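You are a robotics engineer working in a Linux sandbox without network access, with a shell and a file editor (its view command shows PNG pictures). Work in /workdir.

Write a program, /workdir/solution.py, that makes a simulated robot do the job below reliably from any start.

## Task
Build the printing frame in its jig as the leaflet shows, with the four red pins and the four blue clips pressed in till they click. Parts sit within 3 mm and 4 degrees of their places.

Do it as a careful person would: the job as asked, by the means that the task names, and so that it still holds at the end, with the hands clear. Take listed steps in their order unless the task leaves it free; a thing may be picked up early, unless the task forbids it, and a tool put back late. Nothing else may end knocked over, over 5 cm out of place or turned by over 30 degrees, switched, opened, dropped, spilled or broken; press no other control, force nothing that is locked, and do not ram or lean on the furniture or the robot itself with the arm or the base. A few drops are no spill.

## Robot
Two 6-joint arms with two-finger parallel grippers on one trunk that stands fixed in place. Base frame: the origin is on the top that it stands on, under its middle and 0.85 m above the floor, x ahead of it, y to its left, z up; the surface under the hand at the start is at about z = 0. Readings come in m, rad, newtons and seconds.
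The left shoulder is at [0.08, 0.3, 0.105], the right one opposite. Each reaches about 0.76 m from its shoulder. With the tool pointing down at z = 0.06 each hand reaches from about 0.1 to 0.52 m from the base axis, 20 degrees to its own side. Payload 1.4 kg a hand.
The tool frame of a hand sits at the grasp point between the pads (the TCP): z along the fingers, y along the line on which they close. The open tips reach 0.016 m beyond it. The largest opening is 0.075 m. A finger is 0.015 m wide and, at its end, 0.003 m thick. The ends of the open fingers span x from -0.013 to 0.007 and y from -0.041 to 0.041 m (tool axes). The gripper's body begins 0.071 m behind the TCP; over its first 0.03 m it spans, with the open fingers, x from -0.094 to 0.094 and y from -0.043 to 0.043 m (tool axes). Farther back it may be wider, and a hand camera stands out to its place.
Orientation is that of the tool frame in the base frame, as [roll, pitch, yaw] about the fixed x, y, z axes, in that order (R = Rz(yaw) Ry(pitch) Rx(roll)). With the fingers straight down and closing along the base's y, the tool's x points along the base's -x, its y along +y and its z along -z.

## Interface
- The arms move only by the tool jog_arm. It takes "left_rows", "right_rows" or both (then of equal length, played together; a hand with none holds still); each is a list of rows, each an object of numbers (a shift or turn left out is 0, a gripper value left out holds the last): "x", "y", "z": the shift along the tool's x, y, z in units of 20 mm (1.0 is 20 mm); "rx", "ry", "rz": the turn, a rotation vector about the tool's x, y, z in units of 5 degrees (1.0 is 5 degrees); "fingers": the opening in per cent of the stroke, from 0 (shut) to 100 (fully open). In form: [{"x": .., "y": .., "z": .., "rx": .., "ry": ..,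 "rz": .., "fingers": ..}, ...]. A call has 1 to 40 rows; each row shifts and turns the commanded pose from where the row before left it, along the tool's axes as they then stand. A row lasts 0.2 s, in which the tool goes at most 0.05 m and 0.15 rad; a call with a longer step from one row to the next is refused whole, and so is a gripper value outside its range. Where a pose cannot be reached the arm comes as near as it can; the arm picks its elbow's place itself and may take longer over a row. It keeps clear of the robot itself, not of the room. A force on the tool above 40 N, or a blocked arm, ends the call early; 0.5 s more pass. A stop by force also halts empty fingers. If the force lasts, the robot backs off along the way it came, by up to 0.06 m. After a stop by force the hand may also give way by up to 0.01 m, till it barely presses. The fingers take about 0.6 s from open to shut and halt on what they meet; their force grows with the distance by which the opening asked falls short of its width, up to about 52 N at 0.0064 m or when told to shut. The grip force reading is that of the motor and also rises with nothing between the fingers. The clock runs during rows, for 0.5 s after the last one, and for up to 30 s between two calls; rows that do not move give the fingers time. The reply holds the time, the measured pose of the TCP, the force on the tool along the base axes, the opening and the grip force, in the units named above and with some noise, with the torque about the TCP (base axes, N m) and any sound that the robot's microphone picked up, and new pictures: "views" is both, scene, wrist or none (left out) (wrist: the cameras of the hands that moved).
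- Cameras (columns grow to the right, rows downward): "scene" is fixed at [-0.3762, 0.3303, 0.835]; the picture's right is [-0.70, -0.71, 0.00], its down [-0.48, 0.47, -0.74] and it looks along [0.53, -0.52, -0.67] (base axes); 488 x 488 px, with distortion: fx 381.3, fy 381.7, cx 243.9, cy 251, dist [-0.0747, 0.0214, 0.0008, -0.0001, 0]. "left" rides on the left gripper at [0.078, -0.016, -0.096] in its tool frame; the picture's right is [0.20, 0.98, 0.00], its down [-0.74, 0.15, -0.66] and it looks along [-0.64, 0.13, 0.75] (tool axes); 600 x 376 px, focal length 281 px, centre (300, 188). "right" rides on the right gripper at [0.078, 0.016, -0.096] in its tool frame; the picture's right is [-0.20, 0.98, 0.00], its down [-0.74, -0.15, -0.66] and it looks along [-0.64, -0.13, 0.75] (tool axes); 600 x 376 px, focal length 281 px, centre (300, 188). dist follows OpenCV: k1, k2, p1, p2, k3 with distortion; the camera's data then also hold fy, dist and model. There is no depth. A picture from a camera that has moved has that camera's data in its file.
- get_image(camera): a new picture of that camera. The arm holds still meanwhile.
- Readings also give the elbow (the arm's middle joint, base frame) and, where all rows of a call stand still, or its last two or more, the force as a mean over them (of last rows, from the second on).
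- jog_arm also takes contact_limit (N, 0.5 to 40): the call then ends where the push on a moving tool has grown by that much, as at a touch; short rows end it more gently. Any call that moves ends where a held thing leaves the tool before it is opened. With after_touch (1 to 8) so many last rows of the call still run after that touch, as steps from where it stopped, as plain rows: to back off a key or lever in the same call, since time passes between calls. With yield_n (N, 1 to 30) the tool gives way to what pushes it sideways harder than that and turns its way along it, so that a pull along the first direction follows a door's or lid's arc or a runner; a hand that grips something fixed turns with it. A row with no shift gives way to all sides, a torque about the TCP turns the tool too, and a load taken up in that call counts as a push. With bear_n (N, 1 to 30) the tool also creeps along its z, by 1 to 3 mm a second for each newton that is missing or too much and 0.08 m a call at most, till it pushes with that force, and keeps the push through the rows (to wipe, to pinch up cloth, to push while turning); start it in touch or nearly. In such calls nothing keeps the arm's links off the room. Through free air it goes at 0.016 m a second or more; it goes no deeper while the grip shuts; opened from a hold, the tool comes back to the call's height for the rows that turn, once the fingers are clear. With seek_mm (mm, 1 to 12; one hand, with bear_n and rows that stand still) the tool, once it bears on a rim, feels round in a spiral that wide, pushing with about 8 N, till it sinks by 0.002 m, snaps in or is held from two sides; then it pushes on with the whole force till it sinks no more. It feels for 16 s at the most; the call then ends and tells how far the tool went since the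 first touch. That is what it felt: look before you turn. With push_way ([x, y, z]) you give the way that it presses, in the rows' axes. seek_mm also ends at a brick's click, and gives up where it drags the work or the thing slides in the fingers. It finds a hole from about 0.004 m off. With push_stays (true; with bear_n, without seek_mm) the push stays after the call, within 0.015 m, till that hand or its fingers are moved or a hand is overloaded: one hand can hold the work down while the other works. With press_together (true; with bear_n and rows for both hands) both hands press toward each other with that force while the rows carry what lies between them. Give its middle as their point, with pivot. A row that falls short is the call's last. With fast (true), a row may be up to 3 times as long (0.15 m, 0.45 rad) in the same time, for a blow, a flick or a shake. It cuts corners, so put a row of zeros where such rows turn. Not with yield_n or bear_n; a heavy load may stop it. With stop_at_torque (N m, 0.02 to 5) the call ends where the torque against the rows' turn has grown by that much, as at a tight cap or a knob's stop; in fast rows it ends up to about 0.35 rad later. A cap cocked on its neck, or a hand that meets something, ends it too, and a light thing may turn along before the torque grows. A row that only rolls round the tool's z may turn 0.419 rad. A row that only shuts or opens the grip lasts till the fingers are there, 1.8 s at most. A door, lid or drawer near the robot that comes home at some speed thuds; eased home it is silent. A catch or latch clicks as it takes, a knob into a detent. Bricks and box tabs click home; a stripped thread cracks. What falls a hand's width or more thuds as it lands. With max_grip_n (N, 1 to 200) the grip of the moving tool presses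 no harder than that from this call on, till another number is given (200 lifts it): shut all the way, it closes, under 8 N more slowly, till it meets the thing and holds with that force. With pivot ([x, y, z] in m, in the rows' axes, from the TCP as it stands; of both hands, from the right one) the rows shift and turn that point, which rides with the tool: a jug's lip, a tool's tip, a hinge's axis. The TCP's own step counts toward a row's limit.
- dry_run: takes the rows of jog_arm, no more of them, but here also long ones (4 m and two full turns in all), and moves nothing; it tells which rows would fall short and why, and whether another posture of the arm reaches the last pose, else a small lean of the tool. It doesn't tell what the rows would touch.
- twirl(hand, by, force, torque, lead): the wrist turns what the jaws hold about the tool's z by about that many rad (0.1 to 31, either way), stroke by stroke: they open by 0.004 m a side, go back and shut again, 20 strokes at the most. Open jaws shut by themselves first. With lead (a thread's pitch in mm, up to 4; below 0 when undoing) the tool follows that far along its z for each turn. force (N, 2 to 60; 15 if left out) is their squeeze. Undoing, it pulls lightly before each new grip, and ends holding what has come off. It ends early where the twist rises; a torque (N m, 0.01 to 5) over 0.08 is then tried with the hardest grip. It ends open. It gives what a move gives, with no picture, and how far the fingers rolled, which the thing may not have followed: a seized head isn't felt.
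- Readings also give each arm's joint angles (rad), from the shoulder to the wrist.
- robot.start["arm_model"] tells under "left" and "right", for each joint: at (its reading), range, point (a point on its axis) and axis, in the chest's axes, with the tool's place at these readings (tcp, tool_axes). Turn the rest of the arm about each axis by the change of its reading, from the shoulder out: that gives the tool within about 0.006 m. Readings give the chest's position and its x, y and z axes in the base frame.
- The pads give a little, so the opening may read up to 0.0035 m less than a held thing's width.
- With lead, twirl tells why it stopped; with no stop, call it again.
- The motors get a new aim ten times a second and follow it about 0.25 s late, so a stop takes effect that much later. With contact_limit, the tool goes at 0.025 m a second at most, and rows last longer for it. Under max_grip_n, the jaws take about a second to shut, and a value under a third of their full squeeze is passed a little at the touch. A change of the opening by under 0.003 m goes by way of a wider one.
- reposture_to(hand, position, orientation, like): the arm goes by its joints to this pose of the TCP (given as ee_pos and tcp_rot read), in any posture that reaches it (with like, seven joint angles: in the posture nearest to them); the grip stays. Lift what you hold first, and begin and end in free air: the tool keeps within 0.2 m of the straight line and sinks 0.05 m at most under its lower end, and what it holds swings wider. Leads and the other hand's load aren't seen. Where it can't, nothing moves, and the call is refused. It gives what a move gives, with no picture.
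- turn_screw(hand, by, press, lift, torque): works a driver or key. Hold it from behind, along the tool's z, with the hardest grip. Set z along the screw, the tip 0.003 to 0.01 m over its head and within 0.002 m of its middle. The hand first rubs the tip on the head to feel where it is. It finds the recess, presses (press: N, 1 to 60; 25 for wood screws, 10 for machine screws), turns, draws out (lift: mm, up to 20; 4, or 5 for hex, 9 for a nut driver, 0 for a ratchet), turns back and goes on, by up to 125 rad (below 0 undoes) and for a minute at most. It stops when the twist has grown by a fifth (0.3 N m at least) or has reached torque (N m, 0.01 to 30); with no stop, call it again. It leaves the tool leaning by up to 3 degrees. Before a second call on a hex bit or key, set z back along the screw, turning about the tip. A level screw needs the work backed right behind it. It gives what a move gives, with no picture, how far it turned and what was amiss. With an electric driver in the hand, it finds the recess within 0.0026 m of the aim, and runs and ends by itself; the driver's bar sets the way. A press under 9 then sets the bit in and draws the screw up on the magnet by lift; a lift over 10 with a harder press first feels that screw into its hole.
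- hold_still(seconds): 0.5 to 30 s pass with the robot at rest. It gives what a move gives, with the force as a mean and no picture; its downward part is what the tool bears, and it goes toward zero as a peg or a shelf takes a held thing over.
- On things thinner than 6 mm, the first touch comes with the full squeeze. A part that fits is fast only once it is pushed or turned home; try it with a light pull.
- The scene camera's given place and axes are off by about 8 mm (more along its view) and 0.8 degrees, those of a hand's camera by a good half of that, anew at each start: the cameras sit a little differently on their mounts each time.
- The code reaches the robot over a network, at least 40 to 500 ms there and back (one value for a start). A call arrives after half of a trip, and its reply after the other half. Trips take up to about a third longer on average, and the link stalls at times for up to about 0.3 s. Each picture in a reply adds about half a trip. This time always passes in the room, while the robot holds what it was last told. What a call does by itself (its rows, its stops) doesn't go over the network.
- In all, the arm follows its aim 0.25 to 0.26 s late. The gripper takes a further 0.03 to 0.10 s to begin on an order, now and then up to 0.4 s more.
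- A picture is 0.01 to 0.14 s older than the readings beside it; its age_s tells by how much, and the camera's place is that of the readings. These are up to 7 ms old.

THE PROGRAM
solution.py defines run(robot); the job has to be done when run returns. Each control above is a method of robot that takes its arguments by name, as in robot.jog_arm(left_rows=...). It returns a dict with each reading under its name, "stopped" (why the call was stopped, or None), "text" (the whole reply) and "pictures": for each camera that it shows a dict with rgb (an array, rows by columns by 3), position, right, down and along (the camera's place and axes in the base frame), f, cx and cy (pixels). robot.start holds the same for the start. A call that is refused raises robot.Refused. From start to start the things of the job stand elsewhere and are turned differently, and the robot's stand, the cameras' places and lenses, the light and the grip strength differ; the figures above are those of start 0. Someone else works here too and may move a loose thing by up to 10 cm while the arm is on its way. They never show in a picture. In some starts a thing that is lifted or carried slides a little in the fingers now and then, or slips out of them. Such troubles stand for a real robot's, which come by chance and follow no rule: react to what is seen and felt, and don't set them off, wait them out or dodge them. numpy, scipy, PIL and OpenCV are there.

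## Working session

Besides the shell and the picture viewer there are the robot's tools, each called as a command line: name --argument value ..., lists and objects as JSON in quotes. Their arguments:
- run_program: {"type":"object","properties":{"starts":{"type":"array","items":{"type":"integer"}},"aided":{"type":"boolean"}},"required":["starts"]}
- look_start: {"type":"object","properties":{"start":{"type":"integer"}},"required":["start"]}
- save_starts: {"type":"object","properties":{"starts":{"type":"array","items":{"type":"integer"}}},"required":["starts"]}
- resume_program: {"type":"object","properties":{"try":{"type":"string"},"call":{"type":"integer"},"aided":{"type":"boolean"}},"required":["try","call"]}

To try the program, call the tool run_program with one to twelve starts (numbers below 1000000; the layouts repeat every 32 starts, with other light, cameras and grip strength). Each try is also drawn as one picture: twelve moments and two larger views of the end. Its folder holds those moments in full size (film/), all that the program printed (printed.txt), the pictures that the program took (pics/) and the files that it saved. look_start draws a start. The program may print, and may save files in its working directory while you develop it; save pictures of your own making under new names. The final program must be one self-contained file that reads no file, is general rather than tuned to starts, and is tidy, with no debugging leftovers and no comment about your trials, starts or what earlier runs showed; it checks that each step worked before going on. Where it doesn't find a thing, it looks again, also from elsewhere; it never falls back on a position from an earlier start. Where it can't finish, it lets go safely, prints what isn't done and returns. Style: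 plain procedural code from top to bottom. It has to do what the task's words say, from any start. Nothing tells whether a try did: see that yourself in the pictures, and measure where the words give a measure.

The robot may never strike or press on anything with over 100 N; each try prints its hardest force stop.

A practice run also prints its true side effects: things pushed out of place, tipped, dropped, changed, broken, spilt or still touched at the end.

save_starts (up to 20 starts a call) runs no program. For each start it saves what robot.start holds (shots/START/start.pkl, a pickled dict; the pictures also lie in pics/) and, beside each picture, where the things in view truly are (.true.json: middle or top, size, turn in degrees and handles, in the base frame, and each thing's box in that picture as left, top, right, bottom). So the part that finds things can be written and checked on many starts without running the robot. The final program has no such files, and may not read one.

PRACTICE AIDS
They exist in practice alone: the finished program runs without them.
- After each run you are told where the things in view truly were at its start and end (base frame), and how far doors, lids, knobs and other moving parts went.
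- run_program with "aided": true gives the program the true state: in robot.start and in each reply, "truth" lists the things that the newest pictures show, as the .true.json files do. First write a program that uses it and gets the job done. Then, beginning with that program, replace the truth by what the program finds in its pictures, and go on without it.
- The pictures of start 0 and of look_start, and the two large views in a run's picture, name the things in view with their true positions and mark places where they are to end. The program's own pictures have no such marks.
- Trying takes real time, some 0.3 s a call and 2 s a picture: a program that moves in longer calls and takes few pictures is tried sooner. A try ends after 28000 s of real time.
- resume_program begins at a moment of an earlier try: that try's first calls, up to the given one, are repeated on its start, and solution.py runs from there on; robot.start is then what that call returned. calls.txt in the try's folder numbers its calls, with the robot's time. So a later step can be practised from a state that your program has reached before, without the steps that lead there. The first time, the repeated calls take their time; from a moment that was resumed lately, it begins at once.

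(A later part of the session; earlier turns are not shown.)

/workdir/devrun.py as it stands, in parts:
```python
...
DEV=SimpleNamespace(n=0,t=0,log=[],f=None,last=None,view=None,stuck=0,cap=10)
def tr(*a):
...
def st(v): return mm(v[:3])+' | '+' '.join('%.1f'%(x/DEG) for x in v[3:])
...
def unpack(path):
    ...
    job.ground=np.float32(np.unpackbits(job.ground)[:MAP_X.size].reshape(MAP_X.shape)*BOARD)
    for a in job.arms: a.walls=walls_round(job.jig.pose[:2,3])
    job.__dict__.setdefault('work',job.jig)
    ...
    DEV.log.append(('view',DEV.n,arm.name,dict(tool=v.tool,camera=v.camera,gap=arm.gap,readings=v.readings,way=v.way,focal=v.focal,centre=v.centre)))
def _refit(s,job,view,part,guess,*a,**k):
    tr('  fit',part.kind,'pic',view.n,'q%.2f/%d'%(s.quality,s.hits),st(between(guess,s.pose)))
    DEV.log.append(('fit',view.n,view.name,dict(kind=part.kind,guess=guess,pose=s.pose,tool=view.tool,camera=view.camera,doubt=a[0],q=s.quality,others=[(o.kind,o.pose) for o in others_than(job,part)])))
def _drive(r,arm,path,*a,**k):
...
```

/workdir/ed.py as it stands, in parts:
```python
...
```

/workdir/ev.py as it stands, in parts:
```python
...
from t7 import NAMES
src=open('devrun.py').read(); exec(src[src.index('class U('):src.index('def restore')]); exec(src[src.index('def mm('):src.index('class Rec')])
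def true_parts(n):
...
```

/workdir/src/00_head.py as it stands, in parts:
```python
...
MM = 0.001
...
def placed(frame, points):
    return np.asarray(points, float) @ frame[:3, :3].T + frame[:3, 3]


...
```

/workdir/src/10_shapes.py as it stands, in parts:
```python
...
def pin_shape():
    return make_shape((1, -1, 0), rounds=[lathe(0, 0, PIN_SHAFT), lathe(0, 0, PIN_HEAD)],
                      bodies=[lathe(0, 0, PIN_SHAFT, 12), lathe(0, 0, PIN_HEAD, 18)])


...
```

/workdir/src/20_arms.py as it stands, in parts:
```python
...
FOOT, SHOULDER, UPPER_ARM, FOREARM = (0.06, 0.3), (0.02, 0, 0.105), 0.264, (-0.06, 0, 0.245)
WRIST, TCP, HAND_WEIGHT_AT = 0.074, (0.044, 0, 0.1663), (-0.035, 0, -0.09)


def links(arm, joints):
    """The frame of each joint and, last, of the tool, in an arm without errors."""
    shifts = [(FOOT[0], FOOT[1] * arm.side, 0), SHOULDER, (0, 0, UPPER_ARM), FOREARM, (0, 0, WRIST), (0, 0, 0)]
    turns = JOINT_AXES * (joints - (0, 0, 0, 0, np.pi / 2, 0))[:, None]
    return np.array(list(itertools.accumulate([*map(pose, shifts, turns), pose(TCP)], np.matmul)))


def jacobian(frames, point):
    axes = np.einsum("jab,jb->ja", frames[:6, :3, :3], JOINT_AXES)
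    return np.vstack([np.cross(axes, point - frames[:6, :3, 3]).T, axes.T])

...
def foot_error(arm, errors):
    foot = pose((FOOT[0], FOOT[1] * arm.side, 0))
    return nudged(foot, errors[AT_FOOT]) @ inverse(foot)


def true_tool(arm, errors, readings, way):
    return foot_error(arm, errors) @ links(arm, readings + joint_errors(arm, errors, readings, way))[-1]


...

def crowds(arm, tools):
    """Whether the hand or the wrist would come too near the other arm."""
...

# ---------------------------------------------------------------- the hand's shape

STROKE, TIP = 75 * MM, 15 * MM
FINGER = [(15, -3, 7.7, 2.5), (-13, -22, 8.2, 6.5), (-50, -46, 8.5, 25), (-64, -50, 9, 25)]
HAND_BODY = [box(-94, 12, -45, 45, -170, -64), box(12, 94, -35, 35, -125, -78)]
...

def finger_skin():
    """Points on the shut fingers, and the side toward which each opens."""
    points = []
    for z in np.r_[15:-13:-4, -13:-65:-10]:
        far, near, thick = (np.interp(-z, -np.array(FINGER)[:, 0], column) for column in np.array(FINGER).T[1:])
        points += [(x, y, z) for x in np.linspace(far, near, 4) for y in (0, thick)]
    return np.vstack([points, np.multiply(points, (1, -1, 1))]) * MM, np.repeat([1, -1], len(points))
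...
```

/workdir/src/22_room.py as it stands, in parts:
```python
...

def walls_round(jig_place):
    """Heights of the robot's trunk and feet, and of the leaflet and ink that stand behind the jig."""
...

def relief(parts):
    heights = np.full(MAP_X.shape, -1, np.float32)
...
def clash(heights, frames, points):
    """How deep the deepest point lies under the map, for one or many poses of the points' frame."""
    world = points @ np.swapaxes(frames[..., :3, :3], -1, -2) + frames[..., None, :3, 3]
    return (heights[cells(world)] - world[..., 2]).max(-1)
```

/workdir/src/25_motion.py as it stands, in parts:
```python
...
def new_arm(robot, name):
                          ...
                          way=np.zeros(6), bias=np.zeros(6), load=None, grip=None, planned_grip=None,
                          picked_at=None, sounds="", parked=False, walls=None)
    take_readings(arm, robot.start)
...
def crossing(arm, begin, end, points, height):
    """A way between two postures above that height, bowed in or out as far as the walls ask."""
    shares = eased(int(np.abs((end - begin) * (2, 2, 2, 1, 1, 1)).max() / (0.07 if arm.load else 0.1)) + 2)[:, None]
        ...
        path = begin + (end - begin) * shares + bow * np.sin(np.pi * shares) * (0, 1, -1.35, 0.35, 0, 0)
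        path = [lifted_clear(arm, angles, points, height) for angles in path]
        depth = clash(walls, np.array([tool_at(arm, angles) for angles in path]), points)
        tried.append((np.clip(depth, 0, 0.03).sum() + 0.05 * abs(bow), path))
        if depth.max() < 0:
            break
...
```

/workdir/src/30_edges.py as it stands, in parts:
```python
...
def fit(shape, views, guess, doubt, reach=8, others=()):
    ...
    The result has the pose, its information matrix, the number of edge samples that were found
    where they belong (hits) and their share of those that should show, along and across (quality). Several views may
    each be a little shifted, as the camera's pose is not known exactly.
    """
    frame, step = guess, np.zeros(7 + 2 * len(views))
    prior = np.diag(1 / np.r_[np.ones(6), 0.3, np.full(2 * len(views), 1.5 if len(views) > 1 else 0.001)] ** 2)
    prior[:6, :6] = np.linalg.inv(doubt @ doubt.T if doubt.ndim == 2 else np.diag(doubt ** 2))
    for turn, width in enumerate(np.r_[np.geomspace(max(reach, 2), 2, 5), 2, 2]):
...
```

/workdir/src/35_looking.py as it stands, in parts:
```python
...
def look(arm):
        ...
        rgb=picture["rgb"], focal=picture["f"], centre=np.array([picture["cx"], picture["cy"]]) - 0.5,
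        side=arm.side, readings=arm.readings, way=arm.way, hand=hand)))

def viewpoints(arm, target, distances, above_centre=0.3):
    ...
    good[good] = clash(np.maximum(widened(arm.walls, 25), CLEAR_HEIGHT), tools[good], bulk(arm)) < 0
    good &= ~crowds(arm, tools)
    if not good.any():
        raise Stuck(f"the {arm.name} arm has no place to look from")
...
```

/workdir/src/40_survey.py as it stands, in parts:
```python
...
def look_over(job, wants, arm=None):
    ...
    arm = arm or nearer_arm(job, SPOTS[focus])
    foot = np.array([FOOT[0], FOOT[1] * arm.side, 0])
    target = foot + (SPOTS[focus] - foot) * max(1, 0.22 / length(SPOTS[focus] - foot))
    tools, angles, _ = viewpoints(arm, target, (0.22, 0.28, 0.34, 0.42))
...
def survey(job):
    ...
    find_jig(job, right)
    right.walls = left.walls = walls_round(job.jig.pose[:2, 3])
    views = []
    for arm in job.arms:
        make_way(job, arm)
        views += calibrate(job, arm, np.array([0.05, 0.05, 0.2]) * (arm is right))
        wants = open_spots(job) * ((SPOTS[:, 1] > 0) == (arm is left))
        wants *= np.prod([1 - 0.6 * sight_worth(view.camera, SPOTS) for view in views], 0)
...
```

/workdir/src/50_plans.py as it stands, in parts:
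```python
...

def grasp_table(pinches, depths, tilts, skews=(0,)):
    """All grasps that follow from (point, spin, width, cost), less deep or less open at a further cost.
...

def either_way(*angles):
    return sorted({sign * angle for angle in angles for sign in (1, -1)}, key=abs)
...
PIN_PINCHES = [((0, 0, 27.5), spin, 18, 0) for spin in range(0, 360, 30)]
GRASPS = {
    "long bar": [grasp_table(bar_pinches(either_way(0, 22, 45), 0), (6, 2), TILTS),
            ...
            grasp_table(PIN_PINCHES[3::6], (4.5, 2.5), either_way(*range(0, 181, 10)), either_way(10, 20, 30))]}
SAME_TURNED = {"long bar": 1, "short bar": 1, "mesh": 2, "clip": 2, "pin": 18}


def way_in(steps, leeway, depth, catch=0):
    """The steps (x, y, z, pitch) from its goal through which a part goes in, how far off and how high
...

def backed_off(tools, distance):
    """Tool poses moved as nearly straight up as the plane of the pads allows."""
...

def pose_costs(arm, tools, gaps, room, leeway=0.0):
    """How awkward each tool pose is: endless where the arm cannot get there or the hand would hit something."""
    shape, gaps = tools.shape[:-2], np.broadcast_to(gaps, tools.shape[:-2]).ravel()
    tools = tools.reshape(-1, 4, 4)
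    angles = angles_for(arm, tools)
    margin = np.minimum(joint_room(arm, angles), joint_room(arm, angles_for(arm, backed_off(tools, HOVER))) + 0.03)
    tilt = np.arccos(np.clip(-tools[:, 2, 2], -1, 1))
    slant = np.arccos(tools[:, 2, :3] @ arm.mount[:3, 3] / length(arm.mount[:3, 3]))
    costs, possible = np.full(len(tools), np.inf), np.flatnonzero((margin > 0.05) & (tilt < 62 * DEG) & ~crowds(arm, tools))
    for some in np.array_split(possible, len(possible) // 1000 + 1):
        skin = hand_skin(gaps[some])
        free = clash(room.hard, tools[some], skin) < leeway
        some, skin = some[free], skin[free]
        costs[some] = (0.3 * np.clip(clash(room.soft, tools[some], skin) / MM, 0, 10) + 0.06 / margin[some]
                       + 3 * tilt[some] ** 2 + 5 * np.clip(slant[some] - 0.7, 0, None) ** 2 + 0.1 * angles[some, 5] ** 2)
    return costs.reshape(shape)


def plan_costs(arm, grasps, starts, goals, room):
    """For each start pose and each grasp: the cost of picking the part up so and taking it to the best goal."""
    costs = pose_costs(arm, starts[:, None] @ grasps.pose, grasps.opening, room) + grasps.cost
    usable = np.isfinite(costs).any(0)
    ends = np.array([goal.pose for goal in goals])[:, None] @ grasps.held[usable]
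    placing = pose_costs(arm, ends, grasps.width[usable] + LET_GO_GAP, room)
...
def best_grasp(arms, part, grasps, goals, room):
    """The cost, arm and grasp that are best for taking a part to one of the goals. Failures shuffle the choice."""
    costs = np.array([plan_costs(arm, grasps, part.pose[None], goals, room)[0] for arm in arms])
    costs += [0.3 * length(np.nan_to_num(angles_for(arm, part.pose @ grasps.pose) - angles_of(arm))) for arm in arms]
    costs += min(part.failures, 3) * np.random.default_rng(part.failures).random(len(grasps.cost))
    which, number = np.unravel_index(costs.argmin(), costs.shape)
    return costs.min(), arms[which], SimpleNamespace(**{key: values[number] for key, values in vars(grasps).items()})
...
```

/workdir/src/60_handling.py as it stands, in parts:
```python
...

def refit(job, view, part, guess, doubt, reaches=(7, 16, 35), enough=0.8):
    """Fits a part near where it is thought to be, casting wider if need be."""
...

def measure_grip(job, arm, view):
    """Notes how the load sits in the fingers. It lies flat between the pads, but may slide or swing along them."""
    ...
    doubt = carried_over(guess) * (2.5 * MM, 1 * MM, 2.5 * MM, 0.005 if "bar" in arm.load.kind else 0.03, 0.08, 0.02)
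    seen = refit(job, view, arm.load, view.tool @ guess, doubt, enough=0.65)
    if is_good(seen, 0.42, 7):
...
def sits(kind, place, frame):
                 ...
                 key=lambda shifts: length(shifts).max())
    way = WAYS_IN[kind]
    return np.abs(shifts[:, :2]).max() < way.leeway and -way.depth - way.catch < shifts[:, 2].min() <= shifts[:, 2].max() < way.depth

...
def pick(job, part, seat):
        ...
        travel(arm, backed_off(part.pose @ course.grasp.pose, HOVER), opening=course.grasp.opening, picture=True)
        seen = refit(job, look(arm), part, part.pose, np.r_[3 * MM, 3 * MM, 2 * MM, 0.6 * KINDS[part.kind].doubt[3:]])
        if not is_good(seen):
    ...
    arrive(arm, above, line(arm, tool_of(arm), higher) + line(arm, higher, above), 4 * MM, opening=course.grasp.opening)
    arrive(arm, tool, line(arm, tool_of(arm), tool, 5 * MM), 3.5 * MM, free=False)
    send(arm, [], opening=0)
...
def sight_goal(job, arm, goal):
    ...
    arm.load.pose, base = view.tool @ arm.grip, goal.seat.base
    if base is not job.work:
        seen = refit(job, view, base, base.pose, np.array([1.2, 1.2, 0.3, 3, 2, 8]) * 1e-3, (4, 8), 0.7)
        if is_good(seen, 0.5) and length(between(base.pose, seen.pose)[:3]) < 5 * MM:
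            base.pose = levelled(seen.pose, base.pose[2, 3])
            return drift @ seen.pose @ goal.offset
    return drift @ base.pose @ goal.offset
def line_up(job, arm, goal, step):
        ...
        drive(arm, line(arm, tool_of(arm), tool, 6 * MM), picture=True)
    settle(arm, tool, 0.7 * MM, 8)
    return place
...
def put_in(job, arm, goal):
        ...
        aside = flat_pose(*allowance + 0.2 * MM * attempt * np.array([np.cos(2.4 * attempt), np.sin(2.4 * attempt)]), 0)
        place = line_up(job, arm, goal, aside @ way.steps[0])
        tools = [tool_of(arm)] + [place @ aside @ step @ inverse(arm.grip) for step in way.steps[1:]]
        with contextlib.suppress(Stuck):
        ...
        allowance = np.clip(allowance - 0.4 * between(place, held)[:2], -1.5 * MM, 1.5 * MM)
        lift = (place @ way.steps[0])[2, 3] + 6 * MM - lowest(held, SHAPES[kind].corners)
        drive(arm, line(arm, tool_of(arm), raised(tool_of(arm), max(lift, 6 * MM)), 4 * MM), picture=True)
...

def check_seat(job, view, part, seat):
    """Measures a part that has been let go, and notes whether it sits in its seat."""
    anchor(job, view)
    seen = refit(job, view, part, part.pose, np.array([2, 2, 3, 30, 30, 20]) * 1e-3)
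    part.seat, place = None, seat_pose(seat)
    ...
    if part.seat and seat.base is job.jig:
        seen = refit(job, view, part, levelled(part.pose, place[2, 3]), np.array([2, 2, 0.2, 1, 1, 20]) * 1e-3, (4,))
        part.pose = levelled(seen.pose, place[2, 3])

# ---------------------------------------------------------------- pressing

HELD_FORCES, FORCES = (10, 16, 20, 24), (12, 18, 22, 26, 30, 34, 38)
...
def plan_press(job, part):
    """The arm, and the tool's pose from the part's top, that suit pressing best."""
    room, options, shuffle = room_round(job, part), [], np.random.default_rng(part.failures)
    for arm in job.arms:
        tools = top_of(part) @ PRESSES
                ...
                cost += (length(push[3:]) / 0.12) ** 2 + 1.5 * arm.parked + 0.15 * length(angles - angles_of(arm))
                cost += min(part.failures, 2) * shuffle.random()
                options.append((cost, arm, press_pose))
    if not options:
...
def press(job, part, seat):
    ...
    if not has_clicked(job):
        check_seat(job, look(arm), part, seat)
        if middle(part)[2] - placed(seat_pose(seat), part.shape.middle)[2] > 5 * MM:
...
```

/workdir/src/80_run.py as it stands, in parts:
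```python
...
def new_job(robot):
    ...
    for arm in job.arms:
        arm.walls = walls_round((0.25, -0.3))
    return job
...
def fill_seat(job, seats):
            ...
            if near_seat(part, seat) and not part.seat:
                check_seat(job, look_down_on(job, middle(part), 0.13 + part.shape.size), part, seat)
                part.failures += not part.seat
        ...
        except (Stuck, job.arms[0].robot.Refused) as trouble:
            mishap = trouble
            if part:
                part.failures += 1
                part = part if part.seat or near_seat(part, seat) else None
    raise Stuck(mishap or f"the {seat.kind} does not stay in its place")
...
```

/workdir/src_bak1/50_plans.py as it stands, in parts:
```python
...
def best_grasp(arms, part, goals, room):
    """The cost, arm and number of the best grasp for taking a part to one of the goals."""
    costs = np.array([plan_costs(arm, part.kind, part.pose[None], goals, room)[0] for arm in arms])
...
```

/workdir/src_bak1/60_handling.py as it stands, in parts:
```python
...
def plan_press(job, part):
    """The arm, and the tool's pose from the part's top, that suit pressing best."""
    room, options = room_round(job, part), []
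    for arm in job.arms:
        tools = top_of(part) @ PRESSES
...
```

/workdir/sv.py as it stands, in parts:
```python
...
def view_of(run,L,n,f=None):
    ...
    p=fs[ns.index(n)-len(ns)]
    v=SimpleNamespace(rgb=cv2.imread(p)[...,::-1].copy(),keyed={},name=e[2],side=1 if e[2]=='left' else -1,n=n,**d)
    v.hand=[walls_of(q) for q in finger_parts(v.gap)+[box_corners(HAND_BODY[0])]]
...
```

View /workdir/v/a.png

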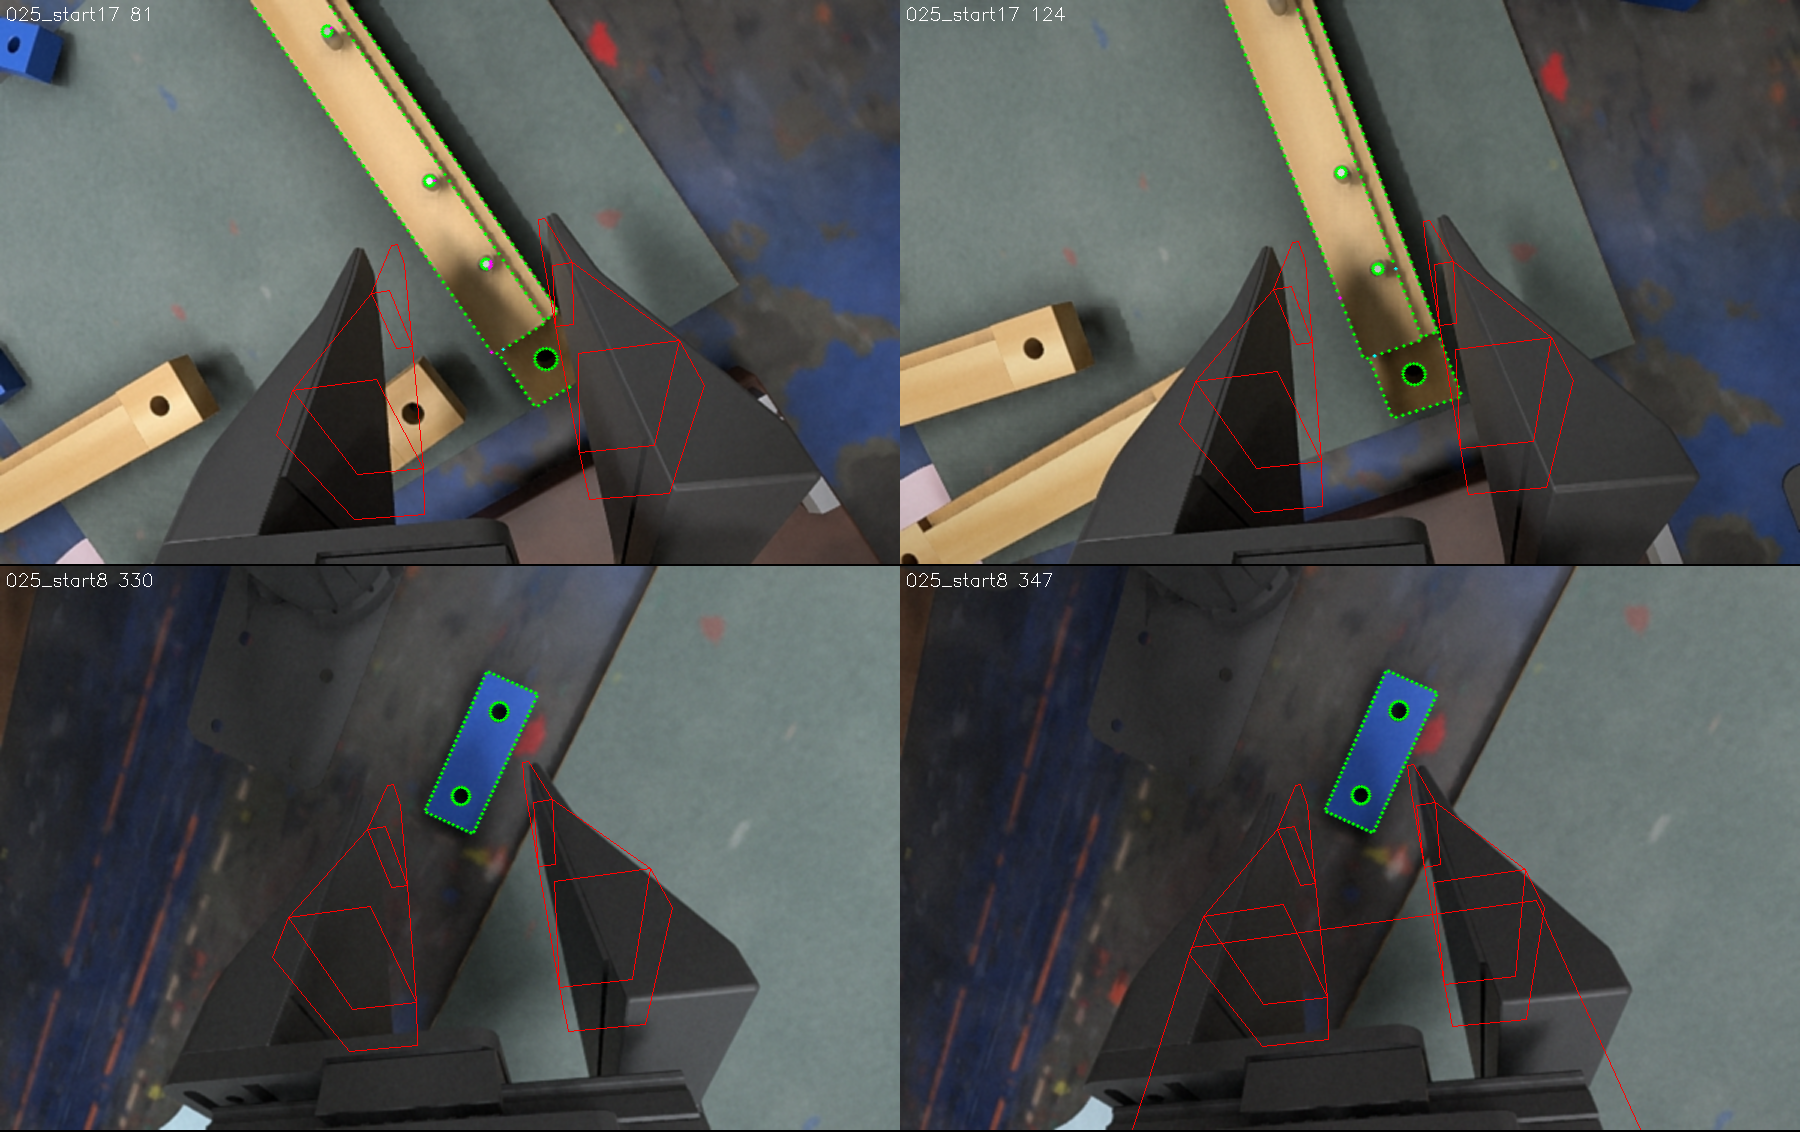

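```bash
cd /workdir && cat t27.py; cat x7.py; cat t7.py; python3 - <<'EOF'
import pickle,glob
for f in glob.glob('/workdir/runs/026*/self.pkl'):
    d=pickle.load(open(f,'rb')); print(f,len(d)); 
for x in d[:200]:
    if 'short' in str(x[-1]): print(str(x)[:900]); break
EOF
```

```text
from t24 import *
sg=np.where(Y,1,-1); TR,TP=T[:,:3,:3],T[:,None,:3,3]
def clear(v,K):
    S=v[:3*K].reshape(K,3); R=v[3*K:4*K]; cx,hx,hy,h,r2,h2,tx,tr,sx=v[4*K:]
    p=S@np.swapaxes(TR,1,2)+TP; y=abs(abs(p[...,1])-.3)
    d1=np.sqrt(np.clip(abs(p[...,0]-cx)-hx,0,None)**2+np.clip(y-hy,0,None)**2+np.clip(p[...,2]-h,0,None)**2)-R
    d2=np.sqrt((p[...,0]-.06-sx)**2+y**2+np.clip(p[...,2]-h2,0,None)**2)-R-r2
    d3=np.hypot(p[...,0]-tx,p[...,1])-R-tr
    return np.stack([d1,d2,d3],-1)
rng=np.random.default_rng(0)
for K in(3,5):
  best=None
  for t in range(4):
    S=np.array([(0,0,-.02),(.07,0,-.1),(-.044,0,-.08),(-.044,-.02,-.15),(-.044,0,-.22)])[:K]+rng.normal(0,.012,(K,3))
    v=np.r_[S.ravel(),np.full(K,.05),.06,.03,.08,.04,.04,.12,0,.03,0]
    for s in(.01,.003,.001): v=minimize(lambda v:np.logaddexp(0,sg*clear(v,K).min((1,2))/s).mean(),v,method='L-BFGS-B',options=dict(maxiter=70)).x
    c=clear(v,K).min((1,2)); e=((c<0)!=Y).sum()
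    if best is None or e<best[0]: best=e,v,c
  e,v,c=best; print(K,e,(v[:3*K].reshape(K,3)*1e3).round().tolist(),(v[3*K:]*1e3).round(),'worst missed',np.sort(c[Y])[-5:]*1e3,'worst false',np.sort(c[~Y])[:3]*1e3,flush=True)
  C=clear(v,K); print(np.bincount(C.reshape(len(C),-1).argmin(1)[Y],minlength=3*K).reshape(K,3).tolist())
def run(robot):
    import pickle,time
    job=new_job(robot); out=[]; rng=np.random.default_rng(int(abs(robot.start['left_ee_pos'][0])*1e6)+int(time.time())%1000)
    right,left=job.arms; park(left)
    arm=right
    travel(arm,flat_pose(.3,-.25,.14)@pose(turn=(0,np.pi,0))); regain(arm)
    here=links(arm,arm.aim)[-1]; t0=time.time()
    while len(out)<1500 and time.time()-t0<420:
        if rng.random()<.6: r=rng.uniform(.06,.2); a=rng.uniform(-1.9,1.6); p=(.06+r*np.cos(a),-.3+r*np.sin(a),rng.uniform(.01,.12))
        else: p=(rng.uniform(.03,.24),rng.uniform(-.2,.2),rng.uniform(.01,.12))
        T=flat_pose(*p,rng.uniform(-np.pi,np.pi))@pose(turn=(rng.normal(0,.2),np.pi+rng.normal(0,.3),0))
        q=plain_joints(arm,T)
        if not np.isfinite(q).all() or min((q-JOINT_RANGE[0]).min(),(JOINT_RANGE[1]-q).min())<.03: continue
        rows=[];f=here
        for s in (.5,1):
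            g=links(arm,arm.aim+(q-arm.aim)*s)[-1]; st=between(f,g); f=g
            rows.append(dict(zip(("x","y","z","rx","ry","rz"),np.r_[st[:3]/.02,st[3:]/(5*DEG)].tolist())))
        try: r=robot.dry_run(right_rows=rows); txt=r['text'] if isinstance(r,dict) else str(r)
        except robot.Refused as e: txt='REFUSED '+str(e)
        out.append((q,txt))
    pickle.dump(out,open('self.pkl','wb')); print(len(out))
# offline planner check on the true layouts
from dbg import *
import json,time
NAMES={'long frame bar':'long bar','short frame bar':'short bar','yellow mesh panel':'mesh','red corner pin':'pin','blue mesh clip':'clip'}
def fake(i):
    s=pickle.load(open(f'shots/{i}/start.pkl','rb')); rb=SimpleNamespace(start=s,Refused=KeyError,reposture_to=lambda **k:s)
    T=json.load(open(f'shots/{i}/pics/000_scene.true.json'))['things']
    job=SimpleNamespace(arms=[new_arm(rb,n) for n in('right','left')],parts=[])
    my=[t for t in T if 'mesh panel board' in t['name']] or [t for t in T if 'yellow' in t['name']]
    jy=min((-.05,-.15,-.25),key=lambda y:abs(my[0]['centre'][1]-.295-y)); jx=.312
    if i in(15,17,19,29): jx=.262; jy=-.2 if i!=17 else -.3
    if i==20: jy=-.3; jx=.312
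    job.jig=new_part('jig',flat_pose(jx,jy,0,90*DEG))
    job.work=job.jig
    for a in job.arms: a.walls=walls_round((jx,jy))
    job.ground=np.float32(((abs(MAP_X-jx-.039)<.17)&(abs(MAP_Y-jy+.31)<.135)|(abs(MAP_X-jx-.075)<.135)&(abs(MAP_Y-jy-.295)<.12))*BOARD)
    job.parts.append(new_part('pin rack',flat_pose(jx-.025,jy+.295,.008,90*DEG)))
    for t in T:
        if t['name'] not in NAMES: continue
        k=NAMES[t['name']]; sh=SHAPES[k]; best=None
        for az in (np.arange(72)*5*DEG if t['tilt']>1 else [0]):
            F=pose(turn=t['tilt']*DEG*np.array([np.cos(az),np.sin(az),0]))@flat_pose(0,0,0,t['yaw']*DEG); F[:3,3]=t['centre']-placed(F,sh.middle)
            c=clash(job.ground,F,sh.skin)+3*abs(lowest(F,sh.corners)-max(0,t['foot_top_z'][0]))+(1e-3*np.cos(az-i) if k=='pin' else 0)
            if best is None or c<best[0]: best=c,F
        job.parts.append(new_part(k,tidied(k,best[1])))
    return job
if __name__=='__main__':
  for i in map(int,sys.argv[1:]):
    job=fake(i); out=[]; t0=time.time()
    for kind in('long bar','short bar','pin','mesh','clip'):
        seats=seats_for(job,kind); out.append('|')
        while seats:
            loose=[p for p in stock(job,kind) if not p.seat]
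            if not loose: break
            part=choose_part(job,loose,seats)
            for k in range(4):
                try: c=plan(job,part,seats[0],job.arms)
                except Stuck: out.append('XX%s%s/%d'%(kind,middle(part)[:2].round(2),tilt_of(part.pose)/DEG)); break
                G=c.grasp; arm=c.arm; arm.grip=inverse(G.held); arm.load=part; arm.gap=G.width; sk=length(between(G.pose,G.held)[3:])/DEG
                g=best_goal(job,arm,seats[0],c); tl=180-tilt_of(part.pose@G.pose)/DEG
                out.append('%s%.0f'%(arm.name[0],c.cost)+('t%d'%round(tl) if tl>3 else '')+('e' if arm.gap>.05 else '')+('k%d'%round(sk) if sk>1 else '')+('' if g.seat is seats[0] else 'H' if g.seat else 'S'))
                part.pose=tidied(kind,g.pose)
                if g.seat is seats[0]: break
                if kind=='pin' and not g.seat and part.pose[2,2]<-.1: part.pose=raised(part.pose,-.009)@pose(turn=(-18*DEG,0,0))
            part.seat=seats.pop(0); part.pose=seat_pose(part.seat)
    print(i,'%.0fs'%(time.time()-t0),*out,flush=True)
/workdir/runs/026_start0/self.pkl 1500
/workdir/runs/026_start1/self.pkl 1500
/workdir/runs/026_start2/self.pkl 1500
(array([-0.51240645, -0.91936933,  2.77657627,  1.30521607,  1.4990707 ,
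        1.8841332 ]), "right hand would fall short: row 2 (row 2: the arm would meet the robot's body; short by 0.081 m and 0.838 rad; no clear posture reaches the last pose from here)")
```

```bash
cd /workdir && rm -rf src_bak2 && cp -r src src_bak2 && cat > e1.py <<'EOF'
from ed import *
# --- arms
cut('20','def links(arm, joints):','def jacobian',
'''def links(arm, joints):
    """The frame of each joint and, last, of the tool, in an arm without errors, for one or many postures."""
    steps = np.tile(np.eye(4), (*joints.shape[:-1], 7, 1, 1))
    steps[..., :3, 3] = (FOOT[0], FOOT[1] * arm.side, 0), SHOULDER, (0, 0, UPPER_ARM), FOREARM, (0, 0, WRIST), (0, 0, 0), TCP
    turns = JOINT_AXES * (joints - (0, 0, 0, 0, np.pi / 2, 0))[..., None]
    steps[..., :6, :3, :3] = Rotation.from_rotvec(turns.reshape(-1, 3)).as_matrix().reshape(*joints.shape, 3, 3)
    return np.array(list(itertools.accumulate(np.moveaxis(steps, -3, 0), np.matmul)))


''')
cut('20','def crowds(arm, tools):','# ---------------------------------------------------------------- the hand',
'''def body_room(arm, angles):
    """About how far the hand is from where the robot halts it before a foot, a shoulder or the trunk."""
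    centres = placed(links(arm, np.nan_to_num(angles) - arm.errors[ZERO])[-1], HAND_BALLS[:, :3] * (1, arm.side, 1))
    x, y, z = np.moveaxis(centres, -1, 0)
    aside, shoulder_top = np.abs(np.abs(y) - FOOT[1]), np.where(y * arm.side > 0, 0.097, 0.4)
    foot, shoulder = (length(np.clip(np.stack(beyond, -1), 0, None)) for beyond in (
        (np.abs(x - 0.049) - 0.013, aside - 0.08, z - 0.038), (np.abs(x - 0.056), aside, z - shoulder_top)))
    return (np.min([foot, shoulder - 0.032, np.hypot(x + 0.007, y) + 0.006], 0) - HAND_BALLS[:, 3]).min(-1)


''')
sub('20',('WRIST, TCP, HAND_WEIGHT_AT = 0.074, (0.044, 0, 0.1663), (-0.035, 0, -0.09)\n',
 'WRIST, TCP, HAND_WEIGHT_AT = 0.074, (0.044, 0, 0.1663), (-0.035, 0, -0.09)\nHAND_BALLS = np.array([(-23, 0, -38, 93), (97, -23, -83, 38), (-32, 0, -71, 105)]) * MM\n'),
 ('''    foot = pose((FOOT[0], FOOT[1] * arm.side, 0))
    return nudged(foot, errors[AT_FOOT]) @ inverse(foot)
''','''    foot = pose((FOOT[0], FOOT[1] * arm.side, 0))
    return nudged(foot, errors[AT_FOOT]) @ inverse(foot)


def foot_of(arm):
    return np.array([FOOT[0], FOOT[1] * arm.side, 0]) + arm.errors[AT_FOOT][:3]
'''),
 ('''def finger_skin():
    """Points on the shut fingers, and the side toward which each opens."""
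    points = []
    for z in np.r_[15:-13:-4, -13:-65:-10]:
        far, near, thick = (np.interp(-z, -np.array(FINGER)[:, 0], column) for column in np.array(FINGER).T[1:])
''','''def finger_cut(z):
    return [np.interp(-z, -FINGER[:, 0], column) for column in FINGER.T[1:]]


def finger_skin():
    """Points on the shut fingers, and the side toward which each opens."""
    points = []
    for z in np.r_[15:-13:-4, -13:-65:-10]:
        far, near, thick = finger_cut(z)
'''),
 ('FINGER = [(15, -3, 7.7, 2.5), (-13, -22, 8.2, 6.5), (-50, -46, 8.5, 25), (-64, -50, 9, 25)]','FINGER = np.array([(15, -3, 7.7, 2.5), (-13, -22, 8.2, 6.5), (-50, -46, 8.5, 25), (-64, -50, 9, 25)])'))
sub('00',('''    return np.asarray(points, float) @ frame[:3, :3].T + frame[:3, 3]
''','''    """Points of a frame as its parent has them, for one or many poses of the frame."""
    if frame.ndim == 2:
        return np.asarray(points, float) @ frame[:3, :3].T + frame[:3, 3]
    return points @ np.swapaxes(frame[..., :3, :3], -1, -2) + frame[..., None, :3, 3]
'''))
# --- room
cut('22','def walls_round','def relief','''def walls_round(jig_place, arms):
    """Heights of the robot's trunk and feet, and of the leaflet and ink that stand behind the jig."""
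    heights = np.clip(4 * (MAP_X - jig_place[0] - 0.24), 0, 0.3) * (MAP_Y > jig_place[1] - 0.12)
    for x, y, _ in map(foot_of, arms):
        heights[(np.abs(MAP_X - x) < 0.04) & (np.abs(MAP_Y - y) < 0.103)] = 0.024
        heights[np.hypot(MAP_X - x, MAP_Y - y) < 0.06] = 0.6
    heights[np.hypot(MAP_X, MAP_Y) < 0.05] = 0.6
    return np.float32(np.where(heights > 0, heights, -3 * MM))


''')
sub('22',('    world = points @ np.swapaxes(frames[..., :3, :3], -1, -2) + frames[..., None, :3, 3]\n','    world = placed(frames, points)\n'))
# --- motion
sub('25',('picked_at=None, sounds="", parked=False, walls=None)','picked_at=None, sounds="", parked=False, walls=None, setbacks=[])'),
 ('''        path = [lifted_clear(arm, angles, points, height) for angles in path]
        depth = clash(walls, np.array([tool_at(arm, angles) for angles in path]), points)
        tried.append((np.clip(depth, 0, 0.03).sum() + 0.05 * abs(bow), path))
''','''        path = np.array([lifted_clear(arm, angles, points, height) for angles in path])
        depth = np.maximum(clash(walls, tool_at(arm, path), points), 15 * MM - body_room(arm, path))
        tried.append((np.clip(depth, 0, 0.03).sum() + 0.05 * abs(bow), list(path)))
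'''),
 ('bowed in or out as far as the walls ask','bowed in or out as far as the walls and the robot\'s body ask'))
sub('35',('    good &= ~crowds(arm, tools)\n','    good &= body_room(arm, angles) > 25 * MM\n'),
 ('side=arm.side, readings=arm.readings, way=arm.way, hand=hand)','slack=1.5, side=arm.side, readings=arm.readings, way=arm.way, hand=hand)'))
sub('30',('''    prior = np.diag(1 / np.r_[np.ones(6), 0.3, np.full(2 * len(views), 1.5 if len(views) > 1 else 0.001)] ** 2)
''','''    slacks = [view.slack if len(views) > 1 else 0.001 for view in views]
    prior = np.diag(1 / np.r_[np.ones(6), 0.3, np.repeat(slacks, 2)] ** 2)
'''),('''Several views may
    each be a little shifted, as the camera's pose is not known exactly.''','''Several views may
    each be shifted by their slack, as the camera's pose is not known exactly.'''))
sub('40',('''    foot = np.array([FOOT[0], FOOT[1] * arm.side, 0])
''','''    foot = foot_of(arm)
'''),('''    right.walls = left.walls = walls_round(job.jig.pose[:2, 3])
    views = []
    for arm in job.arms:
        make_way(job, arm)
        views += calibrate(job, arm, np.array([0.05, 0.05, 0.2]) * (arm is right))
''','''    right.walls = left.walls = walls_round(job.jig.pose[:2, 3], job.arms)
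    views = []
    for arm in job.arms:
        make_way(job, arm)
        views += calibrate(job, arm, np.array([0.05, 0.05, 0.2]) * (arm is right))
        right.walls = left.walls = walls_round(job.jig.pose[:2, 3], job.arms)
'''))
# --- shapes
sub('10',('''    return make_shape((1, -1, 0), rounds=''','''    top = [(point, -outward, up) for point, outward, up in hole_rim(0, 0, 32.6, 8.55, 1, 24)]
    return make_shape((1, -1, 0), rims=top, rounds='''))
# --- plans
cut('50','def grasp_table','def either_way','''def span(shape, tool):
    """How far the fingers have to be open, in mm, to have a part between them."""
    x, y, z = placed(inverse(tool), np.vstack([shape.corners, shape.rims[:, 0]])).T / MM
    far, near, _ = finger_cut(z)
    return 2 * np.abs(y[(z < TIP / MM) & (x > far - 1) & (x < near + 1) & (np.abs(y) < 60)]).max(initial=0)


def grasp_table(kind, pinches, depths, tilts, skews=(0,)):
    """All grasps that follow from (point, spin, width, cost), less deep or less open at a further cost.

    A skewed grasp comes down across the part, which the closing fingers then turn into the pose that is held.
    """
    rows = []
    for (point, spin, width, cost), tilt, skew, depth in itertools.product(pinches, tilts, skews, depths):
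        tool, held = pinch(point, spin + skew, tilt, depth), pinch(point, spin, tilt, depth)
        needed = max(width, span(SHAPES[kind], tool)) if skew else width
        cost += abs(skew) / 15 + 0.8 * (depth < max(depths))
        rows += [(tool, held, width * MM, min((needed + extra) * MM, STROKE), cost + 0.6 * (extra < 16))
                 for extra in (16, 8) if needed + extra < STROKE / MM + 2]
    return SimpleNamespace(**dict(zip(("pose", "held", "width", "opening", "cost"), map(np.array, zip(*rows)))))


''')
cut('50','GRASPS = {','SAME_TURNED','''GRASPS = {kind: [grasp_table(kind, *recipe) for recipe in recipes] for kind, recipes in {
    "long bar": [(bar_pinches(either_way(0, 22, 45), 0), (6, 2), TILTS),
                 (bar_pinches(either_way(0, 30, 60), 0), (6, 2), STEEP_TILTS, either_way(0, 12, 25))],
    "short bar": [(bar_pinches((44, 20, 0, -25), 44), (6, 2), TILTS),
                  (bar_pinches(either_way(0, 30, 60), 0), (6, 2), STEEP_TILTS, either_way(0, 12, 25))],
    "mesh": [(MESH_PINCHES, (4, 2), TILTS), (MESH_PINCHES, (4, 2), STEEP_TILTS, either_way(0, 12))],
    "clip": [(clip_pinches([0]), (3, 1), TILTS),
             (clip_pinches(either_way(0, 18)), (3, 1), STEEP_TILTS, either_way(0, 10, 22, 34, 45, 55))],
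    "pin": [(PIN_PINCHES, (4.5, 2.5), TILTS + either_way(*range(40, 155, 5))),
            (PIN_PINCHES[3::6], (4.5, 2.5), either_way(*range(0, 181, 10)), either_way(10, 20, 30))]}.items()}
''')
cut('50','def way_in','def backed_off','''def way_in(steps, aim, leeway, depth, catch=0):
    """The steps (x, y, z, roll, pitch, yaw) from its goal through which a part goes in, how well it has to be lined up,
    how far off and how high it may be at the end, and how far above its seat it rests until it is pressed."""
    return SimpleNamespace(steps=[pose(np.multiply(step[:3], MM), np.multiply(step[3:] or (0, 0, 0), DEG)) for step in steps],
                           aim=aim * MM, leeway=leeway * MM, depth=depth * MM, catch=catch * MM)


# A short bar dips one end between the long bars, slides up to that one, and then lowers the other end.
# The mesh does the same with a corner of the end by which it is held.
WAYS_IN = {"long bar": way_in([(0, 0, 13), (0, 0, -3)], 1.2, 2.8, 5),
           "short bar": way_in([(3, -2, 17, 0, -3.5, 0), (3, -2, 9, 0, -3.5, 0), (-2.5, -2, 9, 0, -3.5, 0),
                                (-2.5, -2, 3), (0, 0, 2), (0, 0, -1.5)], 1.2, 2.5, 5),
           "pin": way_in([(0, 0, 17.5), (0, 0, -3)], 0.7, 4, 6, catch=8.5),
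           "mesh": way_in([(-2.5, -2.5, 15, -2.5, 2, 0), (-2.5, -2.5, 6.6, -2.5, 2, 0), (3.2, 3.2, 6.6, -2.5, 2, -0.3),
                           (2.7, 2.7, 0, 0, 0, -0.3), (0.5, 0.5, -1.5, 0, -0.4, 0)], 1.5, 2.2, 2.2),
           "clip": way_in([(0, 0, 11), (0, 0, -2)], 0.6, 2.2, 4.5, catch=2)}


''')
cut('50','def pose_costs','def plan_costs','''def pose_costs(arm, tools, gaps, room, leeway=0.0):
    """How awkward each tool pose is: endless where the arm cannot get there or the hand would hit something,
    and higher near the poses in which something has gone wrong."""
    shape, gaps = tools.shape[:-2], np.broadcast_to(gaps, tools.shape[:-2]).ravel()
    tools = tools.reshape(-1, 4, 4)
    angles, above = angles_for(arm, tools), angles_for(arm, backed_off(tools, HOVER))
    margin = np.minimum(joint_room(arm, angles), joint_room(arm, above) + 0.03)
    tilt = np.arccos(np.clip(-tools[:, 2, 2], -1, 1))
    slant = np.arccos(tools[:, 2, :3] @ arm.mount[:3, 3] / length(arm.mount[:3, 3]))
    costs, possible = np.full(len(tools), np.inf), np.flatnonzero((margin > 0.05) & (tilt < 62 * DEG))
    for some in (possible[first:first + 1000] for first in range(0, len(possible), 1000)):
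        skin, clearance = hand_skin(gaps[some]), body_room(arm, angles[some])
        free = (clash(room.hard, tools[some], skin) < leeway) & (clearance > -12 * MM - 3 * leeway)
        some, skin, crowding = some[free], skin[free], np.clip(1 - clearance[free] / (20 * MM), 0, None)
        costs[some] = (0.3 * np.clip(clash(room.soft, tools[some], skin) / MM, 0, 10) + 0.06 / margin[some]
                       + 3 * tilt[some] ** 2 + 5 * np.clip(slant[some] - 0.7, 0, None) ** 2 + 0.1 * angles[some, 5] ** 2
                       + 5 * crowding ** 2)
    for setback in arm.setbacks:
        costs += 3 * np.exp(-(((tools - setback)[:, :3] / (0.4, 0.4, 0.4, 0.08)) ** 2).sum((1, 2)))
    return costs.reshape(shape)


''')
sub('50',(''' to one of the goals. Failures shuffle the choice."""''',''' to one of the goals."""'''),
 ('    costs += min(part.failures, 3) * np.random.default_rng(part.failures).random(len(grasps.cost))\n',''))
# --- handling
cut('60','def refit','def measure_grip','''def refit(job, views, part, guess, doubt, reaches=(7, 16, 35), enough=0.8):
    """Fits a part near where it is thought to be, casting wider if need be."""
    fits = []
    for reach in reaches:
        fits.append(best_fit(part.kind, views, [guess], doubt * max(1, reach / 10), reach, others_than(job, part), enough - 0.1))
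        if fits[-1].quality > enough:
            break
    return max(fits, key=lambda seen: seen.quality)


def anchor(job, view):
    """Corrects a view's poses by where it shows the work, and returns what takes them back to the arm's."""
    seen = refit(job, [view], job.work, job.work.pose, np.array([1.5, 1.5, 1.5, 5, 5, 5]) * 1e-3, (6, 12), 0.7)
    if not is_good(seen, 0.45, 40):
        return np.eye(4)
    drift = seen.pose @ inverse(job.work.pose)
    view.tool, view.camera, view.slack = inverse(drift) @ view.tool, inverse(drift) @ view.camera, 0.2
    return drift


''')
sub('60',('refit(job, view, arm.load, view.tool @ guess, doubt, enough=0.65)','refit(job, [view], arm.load, view.tool @ guess, doubt, (3, 7, 16, 35), 0.65)'),
 ('refit(job, look(arm), part,','refit(job, [look(arm)], part,'),
 ('-way.depth - way.catch < shifts','-6 * MM - way.catch < shifts'),
 ('5 * MM), 3.5 * MM, free=False)','5 * MM), 5 * MM, free=False)'),
 ('''    if base is not job.work:
        seen = refit(job, view, base, base.pose, np.array([1.2, 1.2, 0.3, 3, 2, 8]) * 1e-3, (4, 8), 0.7)
        if is_good(seen, 0.5) and length(between(base.pose, seen.pose)[:3]) < 5 * MM:
            base.pose = levelled(seen.pose, base.pose[2, 3])
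''','''    sight = (view.camera - goal.pose)[:3, 3]
    if base is not job.work and sight[2] > 0.55 * length(sight):
        seen = refit(job, [view], base, base.pose, np.array([1.2, 1.2, 0.3, 3, 2, 8]) * 1e-3, (4, 8), 0.7)
        if is_good(seen, 0.5) and length(between(base.pose, seen.pose)[:3]) < 5 * MM:
'''),
 ('settle(arm, tool, 0.7 * MM, 8)','settle(arm, tool, WAYS_IN[arm.load.kind].aim, 8)'),
 ('''    way = WAYS_IN[kind]
    travel(arm, raised(goal.pose @ way.steps[0], 14 * MM)''','''    half_turn = flat_pose(0, 0, 0, np.pi * (kind == "mesh" and inverse(arm.grip)[0, 3] < 0))
    steps = half_turn @ WAYS_IN[kind].steps @ half_turn
    travel(arm, raised(goal.pose @ steps[0], 14 * MM)'''),
 ('aside @ way.steps[0])','aside @ steps[0])'),('for step in way.steps[1:]]','for step in steps[1:]]'),('(place @ way.steps[0])','(place @ steps[0])'),
 ('''def check_seat(job, view, part, seat):
    """Measures a part that has been let go, and notes whether it sits in its seat."""
    anchor(job, view)
    seen = refit(job, view, part,''','''def check_seat(job, views, part, seat):
    """Measures a part that has been let go, and notes whether it sits in its seat."""
    for view in views:
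        anchor(job, view)
    seen = refit(job, views, part,'''),
 ('refit(job, view, part, levelled','refit(job, views, part, levelled'),
 ('check_seat(job, look(arm), part, seat)','check_seat(job, [look(arm)], part, seat)'),
 ('    room, options, shuffle = room_round(job, part), [], np.random.default_rng(part.failures)\n','    room, options = room_round(job, part), []\n'),
 ('                cost += min(part.failures, 2) * shuffle.random()\n',''),
 ('''# ---------------------------------------------------------------- pressing
''','''def inspect(job, part, seat):
    """Looks at a part from several sides to tell whether it sits in its seat."""
    views = []
    for _ in range(3):
        views.append(look_down_on(job, middle(part), 0.13 + part.shape.size, views))
    check_seat(job, views, part, seat)


# ---------------------------------------------------------------- pressing
'''))
sub('80',('walls_round((0.25, -0.3))','walls_round((0.25, -0.3), job.arms)'),
 ('check_seat(job, look(arm), part, seat)','check_seat(job, [look(arm)], part, seat)'),
 ('check_seat(job, look_down_on(job, middle(part), 0.13 + part.shape.size), part, seat)','inspect(job, part, seat)'),
 ('''            mishap = trouble
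''','''            mishap = trouble
            for arm in job.arms:
                arm.setbacks.append(tool_of(arm))
'''))
sub('devrun.py',('walls_round(job.jig.pose[:2,3])','walls_round(job.jig.pose[:2,3],job.arms); a.__dict__.setdefault("setbacks",[])'),
 ('''def _refit(s,job,view,part,guess,*a,**k):
    tr('  fit',part.kind,'pic',view.n,'q%.2f/%d'%(s.quality,s.hits),st(between(guess,s.pose)))
    DEV.log''','''def _refit(s,job,views,part,guess,*a,**k):
  tr('  fit',part.kind,'pic',*[v.n for v in views],'q%.2f/%d'%(s.quality,s.hits),st(between(guess,s.pose)))
  for view in views:
    DEV.log'''))
sub('t7.py',('walls_round((jx,jy))','walls_round((jx,jy),job.arms)'))
sub('sv.py',('keyed={},','keyed={},slack=1.5,'))
EOF
python3 e1.py && export OMP_NUM_THREADS=1 && cat t24.py | head -20 && time python3 -c "
from dbg import *
for k,v in GRASPS.items(): print(k,[len(t.cost) for t in v])
import glob
D=sum((pickle.load(open(f,'rb')) for f in glob.glob('runs/026*/self.pkl')),[])
q=np.array([d[0] for d in D]); Y=np.array(['body' in d[1] for d in D]); arm=SimpleNamespace(side=-1,errors=USUAL_ERRORS*0)
c=body_room(arm,q)*1e3
for lo in range(-40,50,5): m=(c>=lo)&(c<lo+5); print(lo,m.sum(),'%.2f'%Y[m].mean())
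print((Y&(c>50)).sum(),(~Y&(c<-40)).sum())
"
```

```text
from t23 import *
from scipy.optimize import minimize
arm=SimpleNamespace(side=-1)
Q=np.array([q for q,t in D]); Y=np.array(['body' in t for q,t in D]); F=np.array([links(arm,q) for q in Q]); T=F[:,-1]
P=T[:,:3,3]; r=length(P[:,:2]-(.06,-.3))
im=np.full((900,1800,3),255,np.uint8)
for k,loc in enumerate([(0,0,0),(-.044,0,-.1),(-.044,0,-.24)]):
    p=T[:,:3,:3]@loc+P
    for a,y in zip(p,Y): cv2.circle(im,(int(600*k+150+a[0]*1100),int(330-a[1]*1000)),2,(0,0,255) if y else (0,160,0),-1)
    for c in((0,0),(.06,-.3),(.06,.3)): cv2.drawMarker(im,(int(600*k+150+c[0]*1100),int(330-c[1]*1000)),(0,0,0))
cv2.imwrite('v/a.png',im)
long bar [360, 2196]
short bar [288, 2228]
mesh [144, 592]
clip [144, 3820]
pin [2640, 1776]
-40 117 0.98
-35 131 1.00
-30 142 0.99
-25 160 0.97
-20 158 0.93
-15 185 0.89
-10 182 0.81
-5 191 0.62
0 190 0.35
5 202 0.16
10 189 0.07
15 195 0.03
20 206 0.01
25 162 0.00
30 180 0.01
35 179 0.00
40 132 0.00
45 125 0.00
0 0
real	0m1.675s
user	0m1.308s
sys	0m0.170s
```

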